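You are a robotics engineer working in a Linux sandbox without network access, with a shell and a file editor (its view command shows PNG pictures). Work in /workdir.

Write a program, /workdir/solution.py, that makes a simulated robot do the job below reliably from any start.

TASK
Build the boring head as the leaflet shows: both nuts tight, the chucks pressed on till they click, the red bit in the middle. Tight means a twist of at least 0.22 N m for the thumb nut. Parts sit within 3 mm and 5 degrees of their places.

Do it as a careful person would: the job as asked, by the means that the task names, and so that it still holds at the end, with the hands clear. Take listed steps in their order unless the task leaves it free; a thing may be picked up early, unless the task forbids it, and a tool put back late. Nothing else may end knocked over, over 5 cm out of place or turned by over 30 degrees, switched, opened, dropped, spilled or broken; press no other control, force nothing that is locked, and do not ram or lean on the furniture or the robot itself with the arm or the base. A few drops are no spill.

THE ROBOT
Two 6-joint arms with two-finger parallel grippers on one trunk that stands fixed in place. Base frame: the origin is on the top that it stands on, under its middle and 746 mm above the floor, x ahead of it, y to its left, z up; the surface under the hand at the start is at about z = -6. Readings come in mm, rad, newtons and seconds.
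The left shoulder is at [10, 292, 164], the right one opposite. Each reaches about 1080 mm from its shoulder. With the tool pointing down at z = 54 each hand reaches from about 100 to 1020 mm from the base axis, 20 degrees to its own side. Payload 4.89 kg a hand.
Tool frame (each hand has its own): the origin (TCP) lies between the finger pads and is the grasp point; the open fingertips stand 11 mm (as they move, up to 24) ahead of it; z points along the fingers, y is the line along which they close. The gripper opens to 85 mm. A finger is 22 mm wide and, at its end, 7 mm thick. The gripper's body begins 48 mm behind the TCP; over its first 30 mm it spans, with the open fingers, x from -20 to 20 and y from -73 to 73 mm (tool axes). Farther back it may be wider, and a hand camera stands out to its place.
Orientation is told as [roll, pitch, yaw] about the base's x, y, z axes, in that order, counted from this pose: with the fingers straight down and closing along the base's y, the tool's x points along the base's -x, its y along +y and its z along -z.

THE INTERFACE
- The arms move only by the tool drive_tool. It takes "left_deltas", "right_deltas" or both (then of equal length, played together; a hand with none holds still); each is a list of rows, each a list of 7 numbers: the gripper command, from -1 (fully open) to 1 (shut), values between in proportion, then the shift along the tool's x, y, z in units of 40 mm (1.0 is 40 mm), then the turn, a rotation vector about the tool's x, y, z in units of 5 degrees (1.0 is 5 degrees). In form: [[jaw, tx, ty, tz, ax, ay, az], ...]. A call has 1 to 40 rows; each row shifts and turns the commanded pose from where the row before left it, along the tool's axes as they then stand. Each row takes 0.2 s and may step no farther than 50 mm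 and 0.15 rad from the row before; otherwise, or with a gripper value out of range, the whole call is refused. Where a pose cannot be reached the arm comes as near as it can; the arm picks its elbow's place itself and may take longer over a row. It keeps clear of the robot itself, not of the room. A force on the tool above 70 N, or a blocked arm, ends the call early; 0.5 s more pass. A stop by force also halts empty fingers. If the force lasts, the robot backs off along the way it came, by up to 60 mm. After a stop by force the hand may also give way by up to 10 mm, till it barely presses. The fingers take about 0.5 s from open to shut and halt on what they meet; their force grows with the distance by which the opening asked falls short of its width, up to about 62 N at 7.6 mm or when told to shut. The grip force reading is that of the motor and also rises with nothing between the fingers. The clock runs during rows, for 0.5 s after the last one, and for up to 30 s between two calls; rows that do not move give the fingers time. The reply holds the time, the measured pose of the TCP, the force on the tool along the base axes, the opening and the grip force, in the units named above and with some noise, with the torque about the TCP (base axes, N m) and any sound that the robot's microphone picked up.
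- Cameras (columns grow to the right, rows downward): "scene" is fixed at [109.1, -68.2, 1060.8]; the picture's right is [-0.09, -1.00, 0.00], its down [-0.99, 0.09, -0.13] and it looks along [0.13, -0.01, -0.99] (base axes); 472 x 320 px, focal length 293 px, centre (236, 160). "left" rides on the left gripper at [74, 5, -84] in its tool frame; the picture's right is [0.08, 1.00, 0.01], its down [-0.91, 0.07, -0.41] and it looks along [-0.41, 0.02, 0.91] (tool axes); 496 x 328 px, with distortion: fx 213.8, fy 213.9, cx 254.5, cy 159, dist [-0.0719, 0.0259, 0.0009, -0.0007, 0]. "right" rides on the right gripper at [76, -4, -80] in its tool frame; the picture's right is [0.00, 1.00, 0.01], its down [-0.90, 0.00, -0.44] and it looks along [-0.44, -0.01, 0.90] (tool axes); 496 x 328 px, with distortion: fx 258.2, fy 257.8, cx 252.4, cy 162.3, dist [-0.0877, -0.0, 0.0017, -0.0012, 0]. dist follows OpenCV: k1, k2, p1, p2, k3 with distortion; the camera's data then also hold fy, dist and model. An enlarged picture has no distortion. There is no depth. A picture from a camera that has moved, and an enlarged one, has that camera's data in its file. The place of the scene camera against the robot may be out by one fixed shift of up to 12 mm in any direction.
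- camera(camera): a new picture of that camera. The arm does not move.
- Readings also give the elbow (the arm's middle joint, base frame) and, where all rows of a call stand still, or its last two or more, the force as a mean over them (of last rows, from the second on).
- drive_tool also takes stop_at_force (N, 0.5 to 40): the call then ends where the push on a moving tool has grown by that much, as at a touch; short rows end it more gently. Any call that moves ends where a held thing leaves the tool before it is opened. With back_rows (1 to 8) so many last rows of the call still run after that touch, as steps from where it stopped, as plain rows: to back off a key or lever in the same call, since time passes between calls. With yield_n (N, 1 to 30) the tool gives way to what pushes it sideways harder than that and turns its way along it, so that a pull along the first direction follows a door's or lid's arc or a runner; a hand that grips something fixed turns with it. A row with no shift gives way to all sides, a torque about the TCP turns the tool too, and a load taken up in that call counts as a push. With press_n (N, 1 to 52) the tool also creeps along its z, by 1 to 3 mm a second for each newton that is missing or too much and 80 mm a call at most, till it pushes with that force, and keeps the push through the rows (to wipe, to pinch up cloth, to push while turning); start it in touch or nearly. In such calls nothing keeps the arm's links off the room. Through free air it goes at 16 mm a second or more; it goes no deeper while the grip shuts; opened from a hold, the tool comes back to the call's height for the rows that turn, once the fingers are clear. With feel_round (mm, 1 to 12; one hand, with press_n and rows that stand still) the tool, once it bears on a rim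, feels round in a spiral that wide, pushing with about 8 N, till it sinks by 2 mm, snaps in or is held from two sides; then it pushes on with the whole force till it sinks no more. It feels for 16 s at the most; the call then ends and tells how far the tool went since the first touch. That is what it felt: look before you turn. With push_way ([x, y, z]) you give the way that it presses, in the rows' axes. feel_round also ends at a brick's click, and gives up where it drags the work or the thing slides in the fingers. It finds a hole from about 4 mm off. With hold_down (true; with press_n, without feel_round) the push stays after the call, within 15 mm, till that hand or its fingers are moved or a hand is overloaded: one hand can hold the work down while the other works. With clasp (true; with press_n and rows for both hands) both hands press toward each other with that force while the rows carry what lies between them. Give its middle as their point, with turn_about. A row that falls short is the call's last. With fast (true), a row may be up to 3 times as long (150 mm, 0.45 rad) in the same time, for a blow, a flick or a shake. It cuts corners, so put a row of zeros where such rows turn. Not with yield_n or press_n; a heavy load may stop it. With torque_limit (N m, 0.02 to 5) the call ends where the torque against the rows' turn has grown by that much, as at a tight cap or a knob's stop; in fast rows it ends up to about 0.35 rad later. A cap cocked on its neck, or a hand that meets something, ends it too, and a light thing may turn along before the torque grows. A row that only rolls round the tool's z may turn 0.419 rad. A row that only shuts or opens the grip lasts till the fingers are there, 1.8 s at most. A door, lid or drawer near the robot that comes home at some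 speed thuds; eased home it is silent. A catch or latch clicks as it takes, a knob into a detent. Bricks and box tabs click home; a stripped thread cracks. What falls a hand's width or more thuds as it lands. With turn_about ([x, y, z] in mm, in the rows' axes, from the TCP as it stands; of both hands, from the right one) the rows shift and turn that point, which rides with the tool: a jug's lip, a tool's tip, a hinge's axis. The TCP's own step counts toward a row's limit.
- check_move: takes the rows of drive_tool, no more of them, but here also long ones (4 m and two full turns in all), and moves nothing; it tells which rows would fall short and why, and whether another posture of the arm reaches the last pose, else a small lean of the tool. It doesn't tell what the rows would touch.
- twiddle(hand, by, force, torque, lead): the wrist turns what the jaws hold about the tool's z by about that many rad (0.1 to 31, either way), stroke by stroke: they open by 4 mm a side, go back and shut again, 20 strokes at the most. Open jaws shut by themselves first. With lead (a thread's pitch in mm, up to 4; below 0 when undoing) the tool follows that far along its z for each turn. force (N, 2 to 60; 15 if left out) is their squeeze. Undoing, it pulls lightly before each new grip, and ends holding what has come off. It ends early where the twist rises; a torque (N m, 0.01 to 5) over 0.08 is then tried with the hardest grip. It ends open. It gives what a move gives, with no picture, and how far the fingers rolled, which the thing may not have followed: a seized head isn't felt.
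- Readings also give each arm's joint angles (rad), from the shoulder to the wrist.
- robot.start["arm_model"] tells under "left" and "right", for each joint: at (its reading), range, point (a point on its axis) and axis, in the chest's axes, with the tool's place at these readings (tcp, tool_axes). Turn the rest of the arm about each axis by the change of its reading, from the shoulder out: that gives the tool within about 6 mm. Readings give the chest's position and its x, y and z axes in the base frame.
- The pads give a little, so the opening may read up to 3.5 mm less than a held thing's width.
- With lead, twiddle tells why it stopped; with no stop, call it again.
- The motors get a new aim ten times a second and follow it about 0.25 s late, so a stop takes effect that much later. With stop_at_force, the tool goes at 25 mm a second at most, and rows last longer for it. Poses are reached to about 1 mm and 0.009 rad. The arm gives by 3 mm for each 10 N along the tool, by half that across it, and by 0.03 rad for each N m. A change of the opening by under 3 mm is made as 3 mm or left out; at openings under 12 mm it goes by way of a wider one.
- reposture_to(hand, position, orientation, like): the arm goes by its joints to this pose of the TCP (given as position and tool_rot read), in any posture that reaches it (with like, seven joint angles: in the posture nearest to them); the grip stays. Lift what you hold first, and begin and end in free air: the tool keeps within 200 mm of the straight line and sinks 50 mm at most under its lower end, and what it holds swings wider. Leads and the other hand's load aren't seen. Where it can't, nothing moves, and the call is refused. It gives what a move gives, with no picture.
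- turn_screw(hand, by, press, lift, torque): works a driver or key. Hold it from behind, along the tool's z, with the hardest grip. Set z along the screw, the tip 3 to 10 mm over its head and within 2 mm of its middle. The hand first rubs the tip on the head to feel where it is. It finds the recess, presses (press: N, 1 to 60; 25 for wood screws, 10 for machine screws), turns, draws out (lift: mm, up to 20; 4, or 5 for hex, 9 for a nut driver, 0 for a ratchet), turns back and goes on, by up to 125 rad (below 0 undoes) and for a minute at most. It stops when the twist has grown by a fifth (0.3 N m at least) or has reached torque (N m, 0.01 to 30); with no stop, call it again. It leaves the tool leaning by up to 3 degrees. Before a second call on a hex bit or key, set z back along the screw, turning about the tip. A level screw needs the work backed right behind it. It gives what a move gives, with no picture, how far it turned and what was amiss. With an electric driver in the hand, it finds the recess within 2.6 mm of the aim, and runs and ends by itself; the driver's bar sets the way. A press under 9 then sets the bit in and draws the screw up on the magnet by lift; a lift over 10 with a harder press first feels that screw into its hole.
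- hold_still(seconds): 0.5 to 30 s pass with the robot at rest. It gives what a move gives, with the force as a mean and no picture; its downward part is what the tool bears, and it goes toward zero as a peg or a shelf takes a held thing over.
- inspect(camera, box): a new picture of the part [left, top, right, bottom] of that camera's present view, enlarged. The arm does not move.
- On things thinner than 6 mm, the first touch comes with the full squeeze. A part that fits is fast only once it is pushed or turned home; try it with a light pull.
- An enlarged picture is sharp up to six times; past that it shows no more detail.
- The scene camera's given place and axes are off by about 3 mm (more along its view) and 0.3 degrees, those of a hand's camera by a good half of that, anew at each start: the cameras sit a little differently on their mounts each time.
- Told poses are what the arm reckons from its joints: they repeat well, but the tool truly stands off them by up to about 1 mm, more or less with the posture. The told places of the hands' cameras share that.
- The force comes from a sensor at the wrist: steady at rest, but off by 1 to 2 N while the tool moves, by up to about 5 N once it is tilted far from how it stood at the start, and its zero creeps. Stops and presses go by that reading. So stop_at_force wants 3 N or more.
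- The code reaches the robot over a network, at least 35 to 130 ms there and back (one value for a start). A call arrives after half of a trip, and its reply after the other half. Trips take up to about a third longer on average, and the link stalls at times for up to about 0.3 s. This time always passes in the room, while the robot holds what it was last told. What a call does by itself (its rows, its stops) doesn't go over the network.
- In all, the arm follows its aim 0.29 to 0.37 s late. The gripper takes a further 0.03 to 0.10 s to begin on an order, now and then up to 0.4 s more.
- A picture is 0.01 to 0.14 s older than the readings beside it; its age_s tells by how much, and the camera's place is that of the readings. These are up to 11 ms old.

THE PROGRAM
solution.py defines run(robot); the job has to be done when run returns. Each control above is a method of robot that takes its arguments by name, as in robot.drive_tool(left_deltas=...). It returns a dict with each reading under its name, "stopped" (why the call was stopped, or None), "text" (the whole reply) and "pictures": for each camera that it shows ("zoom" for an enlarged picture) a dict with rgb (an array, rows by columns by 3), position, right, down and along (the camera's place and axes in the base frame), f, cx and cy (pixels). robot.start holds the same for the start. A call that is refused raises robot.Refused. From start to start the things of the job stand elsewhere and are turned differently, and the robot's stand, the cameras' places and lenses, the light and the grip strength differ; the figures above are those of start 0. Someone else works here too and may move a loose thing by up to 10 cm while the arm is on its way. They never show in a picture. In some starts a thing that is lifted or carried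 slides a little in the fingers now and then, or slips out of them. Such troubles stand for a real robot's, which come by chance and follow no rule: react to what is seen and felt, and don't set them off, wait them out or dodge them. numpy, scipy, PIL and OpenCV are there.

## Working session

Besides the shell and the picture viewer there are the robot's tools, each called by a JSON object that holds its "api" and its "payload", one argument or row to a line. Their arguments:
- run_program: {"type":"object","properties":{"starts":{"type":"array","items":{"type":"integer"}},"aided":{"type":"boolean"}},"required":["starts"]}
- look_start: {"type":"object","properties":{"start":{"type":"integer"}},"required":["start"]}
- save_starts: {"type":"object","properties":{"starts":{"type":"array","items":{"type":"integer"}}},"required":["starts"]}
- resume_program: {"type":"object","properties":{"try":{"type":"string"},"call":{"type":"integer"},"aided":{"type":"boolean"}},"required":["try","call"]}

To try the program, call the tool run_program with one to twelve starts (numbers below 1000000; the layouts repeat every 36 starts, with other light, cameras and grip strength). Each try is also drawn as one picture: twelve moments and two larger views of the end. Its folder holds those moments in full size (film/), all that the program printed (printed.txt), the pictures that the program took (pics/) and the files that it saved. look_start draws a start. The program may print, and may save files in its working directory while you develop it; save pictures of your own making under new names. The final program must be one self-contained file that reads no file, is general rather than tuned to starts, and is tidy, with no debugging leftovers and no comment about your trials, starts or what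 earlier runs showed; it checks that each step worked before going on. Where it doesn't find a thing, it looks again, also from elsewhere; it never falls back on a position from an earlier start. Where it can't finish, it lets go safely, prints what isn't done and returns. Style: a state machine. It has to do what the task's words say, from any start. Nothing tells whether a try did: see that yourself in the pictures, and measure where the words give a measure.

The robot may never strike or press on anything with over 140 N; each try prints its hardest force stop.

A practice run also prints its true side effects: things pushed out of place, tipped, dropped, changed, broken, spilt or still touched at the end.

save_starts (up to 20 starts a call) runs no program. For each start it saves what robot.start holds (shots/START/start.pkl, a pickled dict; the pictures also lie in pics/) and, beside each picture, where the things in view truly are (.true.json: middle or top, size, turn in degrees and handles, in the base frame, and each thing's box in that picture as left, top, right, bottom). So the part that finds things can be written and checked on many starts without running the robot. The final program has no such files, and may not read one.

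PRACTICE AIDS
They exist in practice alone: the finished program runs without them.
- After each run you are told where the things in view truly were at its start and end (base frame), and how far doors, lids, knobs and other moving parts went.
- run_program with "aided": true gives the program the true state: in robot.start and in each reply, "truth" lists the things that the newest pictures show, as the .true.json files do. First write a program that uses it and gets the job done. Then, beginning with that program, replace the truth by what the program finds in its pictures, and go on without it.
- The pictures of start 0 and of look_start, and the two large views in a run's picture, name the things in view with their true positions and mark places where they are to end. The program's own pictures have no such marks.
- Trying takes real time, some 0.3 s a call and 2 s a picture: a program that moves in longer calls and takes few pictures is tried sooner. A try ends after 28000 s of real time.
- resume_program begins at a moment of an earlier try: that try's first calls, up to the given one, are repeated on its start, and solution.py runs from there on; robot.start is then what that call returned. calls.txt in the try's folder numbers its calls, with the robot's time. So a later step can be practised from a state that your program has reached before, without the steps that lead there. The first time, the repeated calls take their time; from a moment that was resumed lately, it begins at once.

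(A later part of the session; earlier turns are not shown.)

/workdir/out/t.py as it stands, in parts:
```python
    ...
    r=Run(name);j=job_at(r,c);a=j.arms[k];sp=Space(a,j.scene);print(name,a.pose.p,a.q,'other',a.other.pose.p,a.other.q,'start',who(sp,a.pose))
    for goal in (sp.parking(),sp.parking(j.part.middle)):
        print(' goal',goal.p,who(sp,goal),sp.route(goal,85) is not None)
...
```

```bash
cd /workdir && export OMP_NUM_THREADS=1 OPENBLAS_NUM_THREADS=1; sed -i 's/(sp.parking(),sp.parking(j.part.middle))/(sp.parking(),)/' out/t.py; python3 out/t.py
```

```text
020_start18 [ 246.9 -358.2  103.5] [1.17 0.82 1.03 1.85 1.57 2.21] other [ 379.7 -315.   403.9] [-0.09 -0.41  1.74  1.33  1.57 -0.41] start (36, 'body-1', 'link4')
 goal [380.36 517.94 404.  ] (400, 'self/table', 'hand') False
   300 28 [(1, (-6, 'body-1', 'link4')), (2, (-7, 'body-1', 'hand')), (3, (-7, 'body-1', 'hand')), (4, (-7, 'body-1', 'hand')), (5, (-7, 'body-1', 'hand')), (6, (-17, 'body-1', 'hand'))]
   404 8 [(1, (-5, 'body-1', 'link4')), (2, (-7, 'body-1', 'hand')), (3, (-7, 'body-1', 'hand')), (4, (-7, 'body-1', 'hand')), (5, (-26, 'body-3', 'hand')), (6, ('ik', array([1.17, 1.  , 0.  , 1.  , 1.57, 2.21])))]
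   500 10 [(1, (-6, 'body-1', 'link4')), (2, (-7, 'body-1', 'hand')), (3, (-7, 'body-1', 'hand')), (4, (-7, 'body-1', 'hand')), (5, (-38, 'body-3', 'hand')), (6, ('ik', array([1.17, 0.98, 0.  , 0.99, 1.57, 2.21])))]
020_start12 [155.2 152.   89.9] [1.15 0.35 1.86 2.22 1.52 1.67] other [380.  518.3 404.3] [-0.71 -0.42  1.75  1.33  1.57 -0.41] start (8, 'body-7', 'hand')
 goal [ 393.73 -449.2   404.  ] (401, 'self/table', 'hand') False
   300 24 [(0, (8, 'body-7', 'hand')), (1, (-3, 'body-6', 'hand')), (2, (-15, 'body-6', 'hand')), (3, (-26, 'body-6', 'hand')), (4, (-36, 'body-6', 'hand')), (5, (-41, 'body-6', 'hand'))]
   404 26 [(0, (8, 'body-7', 'hand')), (1, (-6, 'body-6', 'hand')), (2, (-19, 'body-6', 'hand')), (3, (-31, 'body-6', 'hand')), (4, (-40, 'body-6', 'hand')), (5, (-43, 'body-6', 'hand'))]
   500 29 [(0, (8, 'body-7', 'hand')), (1, (-4, 'body-6', 'hand')), (2, (-17, 'body-6', 'hand')), (3, (-29, 'body-6', 'hand')), (4, (-38, 'body-6', 'hand')), (5, (-42, 'body-6', 'hand'))]
015 10 482 r other [283. 374.  79.] [1.1 0.9 0.9 1.8 1.6 0.9] (10, 6, 0) own (89, 6, 3)
015 6 203 r other [ 84. 276.  83.] [1.3 0.6 1.5 2.1 1.6 1.3] (37, 6, 0) own (86, 6, 3)
019 1 141 r robot [109. 292.  84.] [ 1.3  0.6  1.4  2.1  1.5 -1.3] (21, 6, 3) own (84, 6, 3)
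019 1 180 r robot [259. 457.  26.] [1.2 1.2 0.5 1.7 1.6 2.2] (-30, 2, 1) own (90, 6, 3)
019 1 703 l other [ 92. 753. 404.] [-1.9 -0.4  1.7  1.3  1.6 -0.4] (10, 1, 6) own (89, 6, 3)
019 5 222 r robot [105. 288.  76.] [ 1.3  0.6  1.5  2.1  1.5 -1.3] (24, 6, 3) own (84, 6, 3)
019 9 127 r other [287. 432.  90.] [1.2 1.1 0.5 1.6 1.6 1.8] (12, 3, 6) own (90, 6, 3)
019 9 134 r other [286. 433.  90.] [1.2 1.1 0.5 1.6 1.6 1.6] (12, 3, 6) own (90, 6, 3)
019 9 141 r other [282. 440.  90.] [1.2 1.1 0.4 1.6 1.6 1.7] (12, 3, 6) own (90, 6, 3)
019 9 148 r other [288. 447.  90.] [1.2 1.2 0.3 1.5 1.6 1.8] (13, 3, 6) own (90, 6, 3)
019 9 191 r other [330. 275.  91.] [1.  0.7 1.3 2.  1.6 2.7] (17, 6, 6) own (87, 6, 3)
019 9 198 r other [330. 275.  91.] [1.  0.7 1.3 2.  1.6 1.8] (17, 6, 6) own (87, 6, 3)
019 9 205 r other [382. 299.  91.] [1.  0.8 1.1 1.9 1.6 1.7] (17, 6, 6) own (88, 6, 3)
019 9 416 l robot [ 99. 266. 177.] [ 0.7 -0.7  2.4  1.4  1.7  2.1] (68, 6, 3) own (16, 6, 0)
020 1 140 r robot [109. 292.  84.] [ 1.3  0.6  1.4  2.1  1.5 -1.3] (21, 6, 3) own (84, 6, 3)
020 1 179 r robot [259. 457.  26.] [1.2 1.2 0.5 1.7 1.6 2.2] (-30, 2, 1) own (90, 6, 3)
020 1 186 r robot [259. 457.  26.] [1.2 1.2 0.5 1.7 1.6 0.9] (-30, 2, 1) own (90, 6, 3)
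020 1 193 r robot [259. 457.  26.] [ 1.2  1.2  0.5  1.7  1.6 -0.9] (-30, 2, 1) own (90, 6, 3)
020 1 201 r robot [259. 457.  26.] [ 1.2  1.2  0.5  1.7  1.6 -2.2] (-31, 2, 1) own (90, 6, 3)
020 15 747 r robot [ 185. -421.   28.] [-0.2 -0.1  2.7  1.9  2.  -0.5] (23, 6, 2) own (34, 6, 0)
020 15 759 r robot [ 185. -421.   28.] [-0.2 -0.1  2.7  1.9  2.  -0.5] (23, 6, 2) own (34, 6, 0)
020 15 771 r robot [ 185. -421.   28.] [-0.2 -0.1  2.7  1.9  2.  -0.5] (23, 6, 2) own (34, 6, 0)
020 15 783 r robot [ 185. -421.   28.] [-0.2 -0.1  2.7  1.9  2.  -0.5] (23, 6, 2) own (34, 6, 0)
020 16 175 r robot [120. 296.  75.] [1.3 0.6 1.7 2.7 1.7 0.3] (16, 6, 3) own (80, 6, 3)
020 16 182 r other [129. 309.  76.] [ 1.3  0.7  1.3  2.   1.6 -1.1] (21, 6, 0) own (86, 6, 3)
020 16 195 l robot [133. 302. 103.] [ 0.5 -0.5  2.6  1.6  1.8  2.6] (62, 6, 3) own (18, 6, 0)
020 18 365 r other [ 395. -416.  404.] [-0.4 -0.4  1.7  1.3  1.6 -0.4] (14, 1, 6) own (89, 6, 3)
020 18 374 r other [ 395. -415.  404.] [-0.4 -0.4  1.7  1.3  1.6 -0.4] (15, 1, 6) own (89, 6, 3)
020 18 383 r other [ 395. -415.  404.] [-0.4 -0.4  1.7  1.3  1.6 -0.4] (15, 1, 6) own (89, 6, 3)
020 19 196 r robot [ 159. -321.  130.] [ 0.2 -0.4  2.5  1.4  1.8  2.7] (64, 6, 2) own (20, 6, 0)
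020 19 255 r robot [ 160. -323.  127.] [ 0.2 -0.4  2.5  1.4  1.8  2.8] (62, 6, 2) own (21, 6, 0)
020 5 223 r robot [100. 291.  76.] [1.3 0.6 1.6 2.3 1.6 0.3] (17, 6, 3) own (83, 6, 3)
020 5 634 r robot [ 208. -273.   22.] [-0.1 -0.3  2.7  2.   1.5  0.3] (32, 3, 2) own (11, 6, 0)
```

```bash
cd /workdir; ls; wc -l src/*; ls tools exp; ls -d */ | tail -30
```

```text
exp
out
pics
runs
shots
solution.py
src
src_019
start0
tools
   17 src/00_head.py
  246 src/10_geometry.py
   77 src/20_models.py
   64 src/22_tables.py
   78 src/25_robot.py
  235 src/30_vision.py
  188 src/35_scene.py
  135 src/40_arm.py
  215 src/50_planning.py
  410 src/60_job.py
   68 src/90_dev.py
 1733 total
exp:
e1.py
e2.py
e3.py
e4.py
e5.py
e6.py
e7.py
lib0.py
y1.py
y2.py
y3.py

tools:
bench.py
build.sh
cache.py
env.py
exp.sh
g.sh
last.sh
m1.py
m2.py
m3.py
m4.py
m5.py
m6.py
measure.py
mock.py
mont.py
pr.sh
replay.py
rests.py
runlog.py
showlog.py
stat1.py
stat2.py
sub.py
sum.sh
t1.py
t2.py
t3.py
t4.py
t5.py
t6.py
tight.py
tight2.py
truth.py
v11.py
exp/
out/
pics/
runs/
shots/
src/
src_019/
start0/
tools/
```

```bash
cd /workdir; cat src/00_head.py src/10_geometry.py src/20_models.py src/22_tables.py
```

```text
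"""Builds the three-spindle boring head.

The hand cameras find each part by fitting its model to the edges in their pictures.
A state machine then fetches the parts in the leaflet's order, seats each by touch and
checks it before it goes on. Lengths are in mm, angles in rad and forces in N.
"""

from enum import Enum, auto
from functools import lru_cache
from itertools import chain, islice, product, takewhile
from typing import NamedTuple

import cv2
import numpy as np
from numpy.linalg import norm


# ---------------------------------------------------------------- geometry

X, Y, Z = np.eye(3)
DEG = np.pi / 180
TEETH = 16
TOOTH = 2 * np.pi / TEETH


def unit(v):
    v = np.asarray(v, float)
    return v / np.maximum(norm(v, axis=-1, keepdims=True), 1e-9)


def turn(axis, angle=1.0):
    return cv2.Rodrigues(np.asarray(axis, float) * angle)[0]


def rotvec(R):
    return cv2.Rodrigues(R)[0].ravel()


def cross(a, b):
    return np.array([a[1] * b[2] - a[2] * b[1], a[2] * b[0] - a[0] * b[2], a[0] * b[1] - a[1] * b[0]])


def angle_between(a, b):
    return float(np.arctan2(norm(cross(a, b)), a @ b))


def swing(a, b):
    """The least rotation that takes direction a to direction b."""
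    return turn(unit(cross(a, b)), angle_between(a, b))


def wrap(a, period=2 * np.pi):
    return (a + period / 2) % period - period / 2


def heading(v):
    return float(np.arctan2(v[1], v[0]))


def ramp(value, low, high):
    return np.clip((value - low) / (high - low), 0, 1)


def circle(radius, z=0.0, count=8):
    t = np.arange(count) * 2 * np.pi / count
    return np.c_[radius * np.cos(t), radius * np.sin(t), np.full(count, z)]


def attitude(yaw, tilt=0.0):
    return turn(Z, yaw) @ turn(Y, tilt)


def tool_axes(yaw, pitch=0.0, roll=0.0):
    """Fingers down, leant sideways by roll, about the closing line by pitch, then turned by yaw."""
    return attitude(yaw, pitch) @ turn(X, roll) @ np.diag([-1.0, 1.0, -1.0])


class Pose:
    def __init__(self, p=(0, 0, 0), R=np.eye(3)):
        self.p, self.R = np.array(p, float), np.array(R, float)

    def __mul__(self, other):
        return Pose(self.p + self.R @ other.p, self.R @ other.R)

    def inv(self):
        return Pose(-self.R.T @ self.p, self.R.T)

    def out(self, points):
        return np.asarray(points, float) @ self.R.T + self.p

    def into(self, points):
        return (np.asarray(points, float) - self.p) @ self.R

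    def shifted(self, d):
        return Pose(self.p + d, self.R)

    def steps_to(self, goal, shift, twist):
        """Poses along the straight way to the goal, no farther apart than shift and twist."""
        d, r = goal.p - self.p, rotvec(goal.R @ self.R.T)
        count = int(max(norm(d) / shift, norm(r) / twist)) + 1
        return [Pose(self.p + d * k / count, turn(r, k / count) @ self.R) for k in range(1, count + 1)]

    @property
    def z(self):
        return self.R[:, 2]

    @property
    def tilt(self):
        return angle_between(self.z, Z)

    @property
    def yaw(self):
        return heading(self.R[:, 0])


def dotted(lines):
    """Rows of point and tangent along straight lines."""
    rows = [np.zeros((0, 6))]
    for start, end in np.array(lines, float):
        length = norm(end - start)
        count = int(min(length / 1.5, 16 + length / 15))
        if count:
            points = start + np.outer((np.arange(count) + 0.5) / count, end - start)
            rows.append(np.hstack([points, np.broadcast_to((end - start) / length, points.shape)]))
    return np.vstack(rows)


class Solid(NamedTuple):
    """An upright box (half sizes a, b), tube or gear (radius a); without height, a line on a face."""
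    form: str
    a: float
    b: float
    z0: float
    z1: float
    x: float = 0.0
    y: float = 0.0

    @property
    def middle(self):
        return np.array([self.x, self.y, (self.z0 + self.z1) / 2])

    @property
    def half(self):
        return np.array([self.a, self.b, (self.z1 - self.z0) / 2])

    def distance(self, points):
        x, y, z = np.abs(points - self.middle).T
        across = [x - self.a, y - self.b] if self.form == "box" else [np.hypot(x, y) - self.a]
        gaps = np.array(across + [z - self.half[2]])
        return norm(np.maximum(gaps, 0), axis=0) + np.minimum(gaps.max(0), 0)

    def hides(self, points, eye, grow):
        o, d = points - self.middle, eye - points + 1e-9
        half = self.half * ([0.85, 0.85, 1] if self.form == "gear" else 1) + grow
        near, far = (-o - half * np.sign(d)) / d, (-o + half * np.sign(d)) / d
        if self.form != "box":
            a, b = (d[:, :2] ** 2).sum(1), (o[:, :2] * d[:, :2]).sum(1)
            root = np.sqrt(np.maximum(b * b - a * ((o[:, :2] ** 2).sum(1) - half[0] ** 2), 0))
            near[:, :2], far[:, :2] = ((-b - root) / a)[:, None], ((-b + root) / a)[:, None]
        return np.maximum(near.max(1), 0) < np.minimum(far.min(1), 1)

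    @lru_cache(None)
    def creases(self):
        """Rows of point and tangent along the sharp edges."""
        centre, levels = np.array([self.x, self.y, 0.0]), {self.z0, self.z1}
        if self.form == "tube":
            radial = circle(1, count=int(np.clip(4 * self.a, 12, 48)))
            return np.vstack([np.c_[centre + self.a * radial + Z * z, np.cross(Z, radial)] for z in levels])
        if self.form == "gear":
            teeth = [turn(Z, (k + 0.5) * TOOTH) for k in range(TEETH)]
            tooth = [([0.775 * self.a, side * 0.086 * self.a, z], [self.a, side * 0.035 * self.a, z])
                     for side in (-1, 1) for z in levels] + [([self.a, 0, self.z0 + 1.5], [self.a, 0, self.z1 - 1.5])]
            return dotted(np.concatenate([np.array(tooth) @ R.T for R in teeth]))
        corners = centre + self.half * [[-1, -1, 0], [1, -1, 0], [1, 1, 0], [-1, 1, 0]]
        return dotted([(corners[k] + Z * z, corners[k - 1] + Z * z) for k in range(4) for z in levels]
                      + [(c + Z * self.z0, c + Z * self.z1) for c in corners])

    def outline(self, eye):
        """The sharp edges and, of a tube, the two sides as the eye sees them."""
        rows, centre = self.creases(), np.array([self.x, self.y, 0.0])
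        away = norm((eye - centre)[:2])
        if self.form == "gear":
            return rows[np.abs(rows[:, 2] - (self.z0 if eye[2] > self.middle[2] else self.z1)) > 0.1]
        if self.form == "tube" and self.z1 > self.z0 and away > 1.2 * self.a:
            sides = [centre + turn(Z, heading(eye - centre) + s * np.arccos(self.a / away))[:, 0] * self.a for s in (-1, 1)]
            return np.vstack([rows, dotted([(c + Z * self.z0, c + Z * self.z1) for c in sides])])
        return rows

    @lru_cache(1024)
    def surface(self, step):
        """Points all over the faces."""
        ticks = [np.linspace(-1, 1, int(2 * h / step) + 2) for h in self.half]
        points = np.stack(np.meshgrid(*ticks), -1).reshape(-1, 3)
        points = points[np.abs(points).max(1) == 1]
        if self.form != "box":
            points[:, :2] = unit(points[:, :2]) * np.abs(points[:, :2]).max(1, keepdims=True)
        return self.middle + points * self.half


def box(length, width, z0, z1=None, x=0.0, y=0.0):
    return Solid("box", length / 2, width / 2, z0, z0 if z1 is None else z1, x, y)


def tube(diameter, z0, z1=None, x=0.0, y=0.0):
    return Solid("tube", diameter / 2, diameter / 2, z0, z0 if z1 is None else z1, x, y)


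@lru_cache(1024)
def bounds(solids):
    """The middle and the half sizes of a box around the solids."""
    low = np.min([s.middle - s.half for s in solids], axis=0)
    high = np.max([s.middle + s.half for s in solids], axis=0)
    return (low + high) / 2, (high - low) / 2


class Body:
    """Solids at a pose."""

    def __init__(self, pose, solids, scale=1.0):
        self.pose, self.solids, self.scale = pose, tuple(solids), scale
        self.filled = [s for s in solids if s.z1 > s.z0]

    def out(self, points):
        return self.pose.out(np.asarray(points) * self.scale)

    def into(self, points):
        return self.pose.into(points) / self.scale

    @property
    def middle(self):
        return self.out(bounds(self.solids)[0])

    @property
    def radius(self):
        return norm(bounds(self.solids)[1]) * self.scale

    @property
    def height(self):
        return max(s.z1 for s in self.solids) * self.scale

    def surface(self, step):
        return self.out(np.vstack([s.surface(step) for s in self.filled]))

    def distance(self, points, limit=30.0):
        """How far each point lies from the body; all beyond the limit count as far away."""
        local, (middle, half) = self.into(points), bounds(self.solids)
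        near = (np.abs(local - middle) - half).max(1) * self.scale < limit
        result = np.full(len(local), 999.0)
        if near.any():
            result[near] = np.min([s.distance(local[near]) for s in self.filled], axis=0) * self.scale
        return result

    def hides(self, points, eye, grow=-0.25):
        """Which of the points the body hides from the eye."""
        rays, toward = points - eye, self.middle - eye
        share = np.clip(rays @ toward / (rays ** 2).sum(1), 0, 1)
        hidden = norm(toward - rays * share[:, None], axis=1) < self.radius + 2 * abs(grow)
        if hidden.any():
            local, local_eye = self.into(points[hidden]), self.into(eye)
            hidden[hidden] = np.any([s.hides(local, local_eye, grow) for s in self.filled], axis=0)
        return hidden


# ---------------------------------------------------------------- the things of the job

SPINDLES_AT, STUDS_AT = (-40, 0, 40), (-88, 88)
BITS_AT, RIBS_AT = (-90, -50, -10), (40, 85)


class Kind:
    """A sort of thing at its nominal size, with its foot at the origin and its axis along z.

    paint is the colour that it shows at the mark's points and as far as spread around them,
    when it is seen at a slant to its axis that lies between the two slants.
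    rests are the tilts at which it can lie, the handiest first.
    period is the turn about its axis after which it looks the same, 0 for a round thing.
    """

    def __init__(self, name, solids, paint, mark, spread, rests=(0,), period=0.0, slants=(0, 90)):
        self.name, self.solids, self.paint, self.spread, self.period = name, tuple(solids), paint, spread, period
        self.mark, self.rests, self.slants = np.array(mark, float), np.array(rests) * DEG, np.array(slants) * DEG
        self.large = solids[0].form == "box"


def bit_kind(name, paint):
    solids = [tube(10, 0, 24), tube(10, 24, 30), tube(7.4, 30, 62), tube(7.8, 62, 66), tube(2, 66, 70)]
    return Kind(name, solids, paint, [Z * z for z in range(28, 56, 4)], 6, (0, 91), slants=(12, 90))


def wood_kind(name, details):
    mark = list(product(range(-96, 97, 16), (-15, 15), [20]))
    return Kind(name, [box(220, 60, 0, 20)] + details, "wood", mark, 16, period=2 * np.pi)


HOUSING = Kind("housing",
               [box(260, 90, 0, 6), box(200, 56, 6, 30)] + [tube(26.8, 30, x=x) for x in SPINDLES_AT]
               + [tube(8, 30, 79, x) for x in STUDS_AT] + [tube(6, 80, x=x) for x in STUDS_AT],
               "dark", [(x, y, 6) for x in range(-120, 121, 12) for y in range(-36, 37, 12) if abs(x) > 100 or abs(y) > 28],
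               9, period=np.pi)
COVER = Kind("cover",
             [box(200, 56, 0, 30)] + [tube(d, 30, x=x) for x in SPINDLES_AT for d in (10.9, 16.6)]
             + [tube(8.7, 30, x=x) for x in STUDS_AT],
             "yellow", np.vstack([circle(6.9, 30) + X * x for x in SPINDLES_AT]), 4, period=np.pi)
RACK = wood_kind("rack", [box(6, 40, 20, 27, x) for x in RIBS_AT] + [tube(10.6, 20, x=x) for x in BITS_AT])
STAND = wood_kind("stand", [tube(10.6, 20, x=x) for x in (-75, 0, 75)])
LEAFLET = Kind("leaflet",
               [box(300, 420, -1, 0, -150), box(63.4, 183, 0, None, -45.5, 99.5), box(39.5, 141, 0, None, -45.5, 99.5)]
               + [tube(14.5, 0, None, -45.5, 99.5 + 0.705 * y) for y in SPINDLES_AT],
               "dark", list(product((-20, -45, -71), range(20, 181, 20), [0])), 16, (60,), 2 * np.pi)
BEARING = Kind("bearing", [tube(26, 0, 12)] + [tube(d, z) for d in (10.4, 13.8, 22.4) for z in (0, 12)],
               "red", circle(9, 12), 4, (0, 90), slants=(0, 70))
SPINDLE = Kind("spindle",
               [tube(10, 2.5, 10.8), tube(14.4, 10.8, 13), Solid("gear", 22.1, 22.1, 13, 22.4), tube(10, 22.4, 60),
                tube(7.4, 0), tube(7.4, 63)],
               "yellow", circle(16, 18), 5, (0, 37, 113), TOOTH)
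WASHER = Kind("washer", [tube(21.5, 0.2, 3.8), tube(8.9, 0), tube(8.9, 4)], "edgy", circle(11, 4), 7, (0, 20, 37))
NUT = Kind("nut", [tube(16, 0, 6), tube(29.3, 6, 16), tube(8.7, 0), tube(8.7, 16)],
           "dark", circle(9, 12), 6, (0, 90, 180))
CHUCK = Kind("chuck", [tube(21, 0, 14), tube(18, 14, 46), tube(10.4, 0), tube(10.4, 46)],
             "dark", circle(5, 7), 4, (0, 93, 180))
BITS = RED_BIT, BLACK_BIT = bit_kind("red bit", "red"), bit_kind("black bit", "dark")


class Thing(Body):
    """A thing of some kind where it is believed to be; score tells how well the pictures bore that out."""

    def __init__(self, kind, pose, scale):
        super().__init__(pose, kind.solids, scale)
        self.kind, self.score, self.troubles = kind, 0.0, 0

    def at(self, pose):
        return Thing(self.kind, pose, self.scale)

    def resting(self, point):
        """Turned as it is, with its mark over the point and its lowest edge at the point's height."""
        shift = point - self.out(self.kind.mark.mean(0))
        shift[2] = point[2] - min(self.out(s.creases()[:, :3])[:, 2].min() for s in self.solids)
        return self.at(self.pose.shifted(shift))


class Grip(NamedTuple):
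    """A way to hold a part, in its nominal measures.

    The fingers point at its axis at a height, leant from it by so many degrees, and end beyond it.
    They may stand aside along the tool's x, be rolled about its z, and feel on for what lies under the part.
    """
    width: float
    height: float
    lean: float = 0
    beyond: float = 0
    cost: float = 0
    aside: float = 0
    roll: float = 0
    feel: float = 0


BIT_GRIPS = [Grip(7.6, 38), Grip(7.6, 42, 20, 4, 4), Grip(7.6, 44, 45, -6.3, 8, feel=2),
             Grip(10, 26, 90, 3.4, 10, feel=2), Grip(10, 2, 90, 3.4, 11, feel=2), Grip(7.6, 66, 90, 2.4, 12, feel=2)]
GRIPS = {
    BEARING: [Grip(26, 5), Grip(26, 7.6, cost=3), Grip(26, 4.5, 15, cost=5), Grip(26, 13.9, 30, 8, 7),
              Grip(26, 13.4, 45, 5.7, 9), Grip(26, 6, 90, 7, 10), Grip(12, 6, 90, 4, 12, roll=90)],
    SPINDLE: [Grip(10, 30), Grip(10, 44, cost=2), Grip(10, 38, 15, 4, 3), Grip(10, 42, 30, 6, 5),
              Grip(10, 45, 45, 6, 7), Grip(10, 44, 75, 2, 9), Grip(10, 43, 98, 4, 10), Grip(44, 18, 113, 7, 12)],
    COVER: [Grip(56, 8), Grip(56, 8, cost=3, aside=20), Grip(56, 22, cost=4), Grip(56, 12, 20, cost=5)],
    WASHER: [Grip(22, 1.1, feel=2), Grip(22, 1.1, cost=3, aside=6, feel=2), Grip(22, 3.6, 15, cost=6, feel=2)],
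    NUT: [Grip(29.3, 6), Grip(29.3, 9.5, cost=3), Grip(29.3, 7, 15, cost=4), Grip(29.3, 8, 30, cost=6),
          Grip(29.3, 13, 45, 5, 8), Grip(29.3, 1.4, 135, 7.5, 8), Grip(29.3, 11, 90, 7, 10),
          Grip(29.3, 13.5, 180, cost=10), Grip(16, 8, 90, 4, 12, roll=90)],
    CHUCK: [Grip(18, 20), Grip(18, 24, 20, 2, 3), Grip(18, 24, 46, -0.5, 4), Grip(18, 36, 46, -0.5, 7),
            Grip(18, 30, 90, 7, 8), Grip(18, 28, 65, 3, 9), Grip(21, 4, 90, 7, 9), Grip(18, 43, 90, 7, 9),
            Grip(18, 30, 90, 2.2, 10), Grip(18, 34, 115, 3, 10), Grip(21, 8, 115, 4, 10), Grip(18, 41, 65, 3, 10),
            Grip(18, 36, 135, -1, 11), Grip(21, 12, 135, 1, 11), Grip(21, -3, 90, 4, 11), Grip(18, 49, 90, 4, 11),
            Grip(46, 23, 90, 7, 12, roll=90), Grip(46, 23, 90, 7, 13, aside=6, roll=90),
            Grip(46, 23, 90, 1.5, 14, roll=90), Grip(46, 23, 90, 5, 15, aside=11, roll=90)],
    RED_BIT: BIT_GRIPS,
    BLACK_BIT: BIT_GRIPS,
}


class Seat(NamedTuple):
    """A part's place: x along the housing, and the nominal heights of its foot over the housing's foot.

    At entry it meets what it goes on, below caught it can only be on it, and at home it is seated.
    A push fit has a face, that far over its foot, on which it is pressed home.
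    """
    kind: Kind
    x: float
    entry: float
    caught: float
    home: float
    face: float = 0


SEATS = ([Seat(BEARING, x, 30, 28.6, 24, 12) for x in SPINDLES_AT]
         + [Seat(SPINDLE, x, 36, 33.6, 24.6, 22.4) for x in SPINDLES_AT]
         + [Seat(COVER, 0, 87.6, 35, 30)]
         + [Seat(WASHER, x, 80, 64, 60) for x in STUDS_AT]
         + [Seat(NUT, x, 80, 76, 64) for x in STUDS_AT]
         + [Seat(CHUCK, x, 87.6, 74, 65.6, 46) for x in SPINDLES_AT]
         + [Seat(RED_BIT if x == 0 else BLACK_BIT, x, 111.6, 98, 91.6) for x in SPINDLES_AT])
BLOCK_TOP, RACK_HOLE_FLOOR = 30.0, 4.5
THREAD_PITCH, NUT_TORQUE, FIRM_PUSH = 1.25, 0.32, 52
```

```bash
cd /workdir; cat src/25_robot.py src/30_vision.py
```

```text
# ---------------------------------------------------------------- the robot's shape

UPPER_ARM, FOREARM, WRIST_ASIDE, WRIST_LINK, TOOL_LENGTH = 425.0, 392.0, 133.9, 100.0, 242.0
JOINT_LOW = np.array([-2.85, -1.55, 0.25, -1.05, 0.3, -2.95])
JOINT_HIGH = np.array([2.85, 1.85, 2.74, 4.65, 2.8, 2.95])
WIDE_OPEN = 85.0
TRUNK = [Body(Pose(), [tube(114, -12, 20), tube(100, 20, 80), box(180, 66, 76, 130, -21, -5)]),
         Body(Pose([10, 0, 120], turn(Y, -20 * DEG)), [box(60, 44, 0, 700)]),
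         *(Body(Pose([60, y, 0]), [tube(150, -12, 20), tube(130, 20, 100), tube(124, 100, 240)]) for y in (-420, 420))]
FOOT_PLATES = [Body(Pose([60, y, 0]), [box(200, 200, -12, 0)]) for y in (-420, 420)]


def fingertip(opening):
    """How far the fingertips stand ahead of the TCP."""
    return float(np.interp(opening, [0, 10, 25, 40, 55, 70, 85], [23.8, 24, 23.8, 22.3, 19.9, 16, 10.7]))


def finger_solids(opening):
    """The fingers in the tool's frame: the four solids of their ends first, then links and palm."""
    tip, inner, outer = fingertip(opening), opening / 2, 63 + opening / 8.5
    pieces = [(22, inner, inner + 7, tip - 6, tip), (22, inner, inner + 13, tip - 38, tip - 6),
              (38, inner + 2, inner + 34, tip - 62, tip - 38), (40, inner + 2, outer, -85, tip - 62)]
    return [box(width, y1 - y0, z0, z1, 0, side * (y0 + y1) / 2)
            for width, y0, y1, z0, z1 in pieces for side in (-1, 1)] + [box(40, 80, -85, -48)]


def link_body(start, end, radius):
    return Body(Pose(start, swing(Z, end - start)), [tube(2 * radius, 0, round(norm(end - start)))])


class Linkage:
    """The kinematics of the arm on one side: 1 is left, -1 is right."""

    def __init__(self, side):
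        self.side, self.shoulder = side, np.array([60.0, 420.0 * side, 164.0])

    def plane(self, q1):
        """The level directions along the arm and toward the side on which its wrist sits."""
        c, s = np.cos(q1), np.sin(q1)
        return np.array([c, -self.side * s, 0]), np.array([-s, -self.side * c, 0])

    def chain(self, q):
        ahead, aside = self.plane(q[0])
        upper, fore, link = (ahead * np.sin(a) + Z * np.cos(a) for a in np.cumsum([q[1], q[2], np.pi / 2 - q[3]]))
        elbow = self.shoulder + UPPER_ARM * upper
        return aside, elbow, elbow + FOREARM * fore, link

    def tool_at(self, q):
        aside, _, wrist, link = self.chain(q)
        z = self.side * cross(link, aside) * np.sin(q[4]) + aside * np.cos(q[4])
        x = turn(z, -self.side * q[5]) @ -link
        return Pose(wrist + WRIST_ASIDE * aside + WRIST_LINK * link + TOOL_LENGTH * z, np.c_[x, cross(z, x), z])

    def links(self, q):
        """Start, end and radius of each link, from the shoulder out."""
        aside, elbow, wrist, link = self.chain(q)
        second = wrist + WRIST_ASIDE * aside
        return [(self.shoulder, self.shoulder + 212 * aside, 64), (self.shoulder + 138 * aside, elbow + 138 * aside, 58),
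                (elbow - 50 * aside, elbow + 212 * aside, 64), (elbow, wrist, 48),
                (wrist - 60 * aside, second, 42), (second - 60 * link, second + WRIST_LINK * link, 42)]

    def joints(self, pose, leeway=0.0):
        """The joint angles for a pose of the tool, or None where it is out of reach."""
        d = pose.p - TOOL_LENGTH * pose.z - self.shoulder
        if norm(d[:2]) < WRIST_ASIDE + 40:
            return None
        q1 = wrap(-self.side * heading(d) - np.arcsin(WRIST_ASIDE / norm(d[:2])))
        ahead, aside = self.plane(q1)
        link = self.side * unit(cross(aside, pose.z))
        out, up = (d - WRIST_LINK * link) @ ahead, (d - WRIST_LINK * link)[2]
        q3 = np.arccos(np.clip((out ** 2 + up ** 2 - UPPER_ARM ** 2 - FOREARM ** 2) / (2 * UPPER_ARM * FOREARM), -1, 1))
        q2 = np.arctan2(out, up) - np.arctan2(FOREARM * np.sin(q3), UPPER_ARM + FOREARM * np.cos(q3))
        q4 = q2 + q3 + np.arctan2(link[2], link @ ahead)
        q6 = -self.side * np.arctan2(link @ pose.R[:, 1], -link @ pose.R[:, 0])
        q = np.array([q1, q2, q3, q4, angle_between(pose.z, aside), q6])
        return q if np.all((JOINT_LOW - leeway < q) & (q < JOINT_HIGH + leeway)) else None


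# ---------------------------------------------------------------- seeing

FAINT_EDGE = 0.2
MOUNT_SLACK = (2.0, 2.0, 0.5, 0.004, 0.004, 0.004)


def slack(shift=(8, 8, 1), twist=(0, 0, 10), scale=0.0):
    """How far a fit may be expected to shift (mm), turn (degrees) and scale a thing."""
    return np.r_[shift, np.array(twist) * DEG, scale]


def sample(image, pixels, mode=cv2.INTER_LINEAR):
    """The image's values at a two-dimensional array of pixels."""
    return cv2.remap(image, np.clip(pixels, -9, 9999).astype(np.float32), None, mode)


def camera_pose(picture):
    return Pose(picture["position"], np.c_[picture["right"], picture["down"], picture["along"]])


class View:
    """An enlarged picture of a hand camera; blockers are the robot's parts as they then stood."""

    def __init__(self, picture, arm, blockers):
        self.arm, self.tool_axes, self.blockers = arm, arm.pose.R, blockers
        self.told = camera_pose(picture)
        self.f, self.centre = picture["f"], np.array([picture["cx"], picture["cy"]]) - 0.5
        self.rgb = np.asarray(picture["rgb"], np.uint8)
        self.size = np.array(self.rgb.shape[1::-1])

    @property
    def camera(self):
        shift, twist = self.arm.mount.reshape(2, 3) @ self.tool_axes.T
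        return Pose(self.told.p + shift + self.arm.offset, turn(twist) @ self.told.R)

    def project(self, points):
        local = self.camera.into(points)
        return local[..., :2] / np.maximum(local[..., 2:], 1) * self.f + self.centre

    def pixels_per_mm(self, point):
        return self.f / max(self.camera.into(point)[2], 30)

    def shows(self, points, bodies=()):
        """Which points lie in the picture with nothing known before them."""
        pixels, eye = self.project(points), self.camera.p
        shown = np.all((pixels > 2) & (pixels < self.size - 3), axis=1)
        for body, grow in [(b, -0.25) for b in bodies] + [(b, 0.7) for b in self.blockers]:
            if shown.any():
                shown[shown] = ~body.hides(points[shown], eye, grow)
        return shown

    @lru_cache(24)
    def edge_map(self, coarseness):
        """Per pixel, the contrast's direction as a doubled angle, and its strength."""
        blur = 0.8 * 1.5 ** coarseness
        image = cv2.GaussianBlur(np.sqrt(self.rgb.astype(np.float32) + 10), (0, 0), blur)
        gy, gx = np.gradient(image * float(np.hypot(blur, 1)), axis=(0, 1))
        xx, xy, yy = (m @ np.ones(3, np.float32) for m in (gx * gx, gx * gy, gy * gy))
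        return np.dstack([xx - yy, 2 * xy, xx + yy])

    @lru_cache(32)
    def paint_map(self, paint):
        """Per pixel, how well its colour, taken against that of the light table top, suits the paint."""
        if paint == "edgy":
            return ramp(np.sqrt(self.edge_map(0)[..., 2]), FAINT_EDGE, 3 * FAINT_EDGE)
        tone = np.log(cv2.GaussianBlur(self.rgb.astype(np.float32) + 10, (0, 0), 0.8))
        some = tone[::4, ::4].reshape(-1, 3)
        r, g, b = np.moveaxis(tone - np.median(some[some.min(1) >= np.percentile(some.min(1), 70)], axis=0), 2, 0)
        red, yellow = r - g, g - b
        return {"red": ramp(red - 0.6 * np.maximum(yellow, 0), 0.06, 0.3),
                "yellow": ramp(yellow - np.maximum(red - 0.3, 0), 0.1, 0.6),
                "wood": ramp(red + yellow, 0.12, 0.35),
                "dark": ramp(-(r + g + b) / 3 - red - yellow, 0.2, 0.8)}[paint]

    def outline(self, thing, others=()):
        """The points of a thing's edges that should show, and the edges' normals in the picture."""
        eye = thing.into(self.camera.p)
        rows = np.vstack([solid.outline(eye) for solid in thing.solids])
        rows = rows[np.abs((unit(rows[:, :3] - eye) * rows[:, 3:]).sum(1)) < 0.985]
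        rows = rows[self.shows(thing.out(rows[:, :3]), [thing, *others])]
        points = thing.out(rows[:, :3])
        along = unit(self.project(thing.out(rows[:, :3] + 0.01 * rows[:, 3:])) - self.project(points))
        return points, np.c_[-along[:, 1], along[:, 0]]

    def contrast(self, pixels, normals, blur):
        """For a row of pixels per normal: the contrast along it, and how much that is like an edge."""
        coarseness = round(np.log(max(blur / 0.8, 1)) / np.log(1.5))
        a, b, whole = np.moveaxis(sample(self.edge_map(coarseness), pixels, cv2.INTER_CUBIC), -1, 0)
        nx, ny = normals.T[..., None]
        along = (nx * nx - ny * ny) * a + 2 * nx * ny * b
        return np.sqrt(np.maximum(along, 0)), np.clip(along / (np.abs(whole) + FAINT_EDGE ** 2), -1, 1)

    def edges_near(self, points, normals, reach):
        """Along each normal: how many pixels away edges lie, and how clear they are."""
        step = max(0.5, reach / 16)
        ticks = np.arange(-17, 18) * step
        contrast, clear = self.contrast(self.project(points)[:, None] + ticks[:, None] * normals[:, None], normals, step)
        before, here, after = contrast[:, :-2], contrast[:, 1:-1], contrast[:, 2:]
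        peak = (here > before) & (here >= after)
        offsets = ticks[1:-1] + peak * step * (before - after) / np.minimum(2 * (before - 2 * here + after), -1e-6)
        return offsets, peak * np.maximum(clear[:, 1:-1], 0)

    def leverage(self, thing, points, normals, axes):
        """How the edges move in the picture with the thing's pose and scale and with the camera's mount."""
        camera = self.camera
        local = camera.into(points)
        slope = np.c_[normals, -(normals * local[:, :2]).sum(1) / local[:, 2]] * (self.f / local[:, 2:]) @ camera.R.T
        lever = points - thing.middle
        return np.c_[slope @ axes, np.cross(lever, slope) @ axes, (slope * (points - thing.pose.p)).sum(1),
                     -slope @ self.tool_axes, np.cross(slope, points - camera.p) @ self.tool_axes]


def views_of(body, views):
    """The views in whose frame some of the body may lie."""
    return [v for v in views if np.all(np.abs(v.project(body.middle) - v.size / 2)
                                       < v.size / 2 + 0.8 * body.radius * v.pixels_per_mm(body.middle))]


def fit(thing, views, freedom, reaches, others=(), axes=np.eye(3), arm=None):
    """Moves a thing till its edges lie on those of the pictures, looking as far as each reach in turn.

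    With an arm given, the mount of that arm's camera is corrected as well.
    """
    freedom = np.r_[freedom, MOUNT_SLACK if arm else np.zeros(6)]
    moved, views = np.zeros(13), views_of(thing, views)
    for reach in reaches:
        terms = []
        for view in views:
            points, normals = view.outline(thing, others)
            if len(points):
                zoom, each = view.pixels_per_mm(thing.middle), np.ones(len(points))
                terms.append((view.leverage(thing, points, normals, axes) * freedom,
                              *view.edges_near(points, normals, reach * zoom), zoom * each))
        if not terms:
            break
        leverage, offsets, clear, zoom = (np.concatenate(column) for column in zip(*terms))
        step = np.zeros(13)
        for spread in np.geomspace(reach / 2, reach / 6, 10):
            miss = (offsets - (leverage @ step)[:, None]) / np.maximum(spread * zoom, 0.8)[:, None]
            weights = clear * np.exp(-0.5 * miss ** 2)
            total = weights.sum(1) + 1e-9
            trust = total / (total + 0.3) / ((0.8 * zoom) ** 2 + 2)
            step = np.linalg.solve(leverage.T @ (leverage * trust[:, None]) + np.eye(13),
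                                   leverage.T @ (trust * (weights * offsets).sum(1) / total) - moved)
        moved += step
        step *= freedom
        twist, middle = turn(axes @ step[3:6]), thing.middle
        thing.pose = Pose(middle + axes @ step[:3] + twist @ (thing.pose.p - middle), twist @ thing.pose.R)
        thing.scale *= 1 + step[6]
        if arm:
            arm.mount = arm.mount + step[7:]
    thing.score = likeness(thing, views, others)
    return thing


def painted(thing, views, others=()):
    """How well the pictures show the thing's paint at its mark, from 0 to 1; middling where none of them can."""
    mark, (least, most) = thing.out(thing.kind.mark), thing.kind.slants
    views = [v for v in views if np.cos(most) <= abs(unit(v.camera.p - thing.middle) @ thing.pose.z) <= np.cos(least)]
    values = [value for v in views
              for value in sample(v.paint_map(thing.kind.paint), v.project(mark)[None])[0][v.shows(mark, others)]]
    return float(np.mean(values)) if values else 0.0 if views else 0.33


def likeness(thing, views, others=()):
    """The share of a thing's edges that the pictures show in place, lowered where its colour is missing."""
    found, count = 0.0, 0
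    for view in views:
        points, normals = view.outline(thing, others)
        if len(points):
            offsets, clear = view.edges_near(points, normals, 0)
            tolerance = np.hypot(0.45 * view.pixels_per_mm(thing.middle), 1.0)
            found += (clear * np.exp(-0.5 * (offsets / tolerance) ** 2)).max(1).sum()
            count += len(points)
    share = found / max(count + 10, 0.2 * sum(len(solid.creases()) for solid in thing.solids))
    return share * (0.5 + 0.5 * ramp(painted(thing, views, others), 0.05, 0.4))


def sweep(things, views, reach):
    """Shifts each of some guesses at one place over the table to where its edges suit the pictures best."""
    ticks = np.linspace(-reach, reach, 15)
    shifts = np.array(list(product(ticks, ticks, [0])))
    for thing in things:
        edges, paint, count = np.zeros(len(shifts)), np.zeros(len(shifts)), 15
        mark = thing.out(thing.kind.mark)
        for view in views:
            points, normals = (rows[::2] for rows in view.outline(thing))
            if len(points):
                moves = view.project(mark.mean(0) + shifts) - view.project(mark.mean(0))
                blur = reach / 14 * view.pixels_per_mm(mark[0])
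                edges += view.contrast(view.project(points)[:, None] + moves, normals, blur)[1].sum(0)
                paint += sample(view.paint_map(thing.kind.paint), view.project(mark)[:, None] + moves).mean(0) * len(points)
                count += len(points)
        scores = (edges + 0.3 * paint) / count
        thing.pose, thing.score = thing.pose.shifted(shifts[scores.argmax()]), scores.max()
    return sorted(things, key=lambda thing: -thing.score)


class Chart:
    """The views laid out over the table top and over the large things that stand on it."""

    CELL = 3.0
    GRID = np.stack(np.meshgrid(np.arange(-120, 720, CELL), np.arange(-780, 690, CELL), [0.0]), -1)[:, :, 0]

    def __init__(self, views, scene):
        self.views, self.points = views, self.GRID.copy()
        flat = self.points.reshape(-1, 3)
        flat[:, 2] = scene.ground(flat)
        self.shown = [v.shows(flat + 12 * Z, scene.large).reshape(scene.top.shape) & scene.top for v in views]

    def paint(self, paint, height=0.0):
        total = np.zeros(self.points.shape[:2], np.float32)
        for view, shown in zip(self.views, self.shown):
            total += sample(view.paint_map(paint), view.project(self.points + height * Z)) * shown
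        return total / np.maximum(sum(self.shown), 1)

    def patches(self, kind, scale):
        """Places and headings at which the kind's paint stands out, the clearest first."""
        mark = scale * kind.mark @ attitude(0, kind.rests[0]).T
        paint, height = self.paint(kind.paint, mark[:, 2].mean()), mark[:, 2].mean()
        mark = (mark - mark.mean(0))[:, :2] / self.CELL
        size = int(norm(mark, axis=1).max() + kind.spread / self.CELL + 5)
        cells = np.stack(np.meshgrid(*2 * [np.arange(-size, size + 1)]), -1)
        best, turned = np.zeros((2, *paint.shape))
        for yaw in np.arange(0, 180, 4 if kind.large else 180) * DEG:
            beyond = norm((cells @ turn(Z, yaw)[:2, :2])[:, :, None] - mark, axis=3).min(2) - kind.spread / self.CELL
            inside, around = ramp(beyond, 0.5, -0.5), ramp(beyond, 0, 1) * ramp(beyond, 4, 3)
            response = cv2.filter2D(paint, -1, inside / inside.sum() - around / around.sum())
            best, turned = np.maximum(best, response), np.where(response > best, yaw, turned)
        while best.max() > 0.05:
            row, column = np.unravel_index(best.argmax(), best.shape)
            yield self.points[row, column] + height * Z, turned[row, column]
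            cv2.circle(best, (int(column), int(row)), min(size - 3, 12), 0, -1)
```

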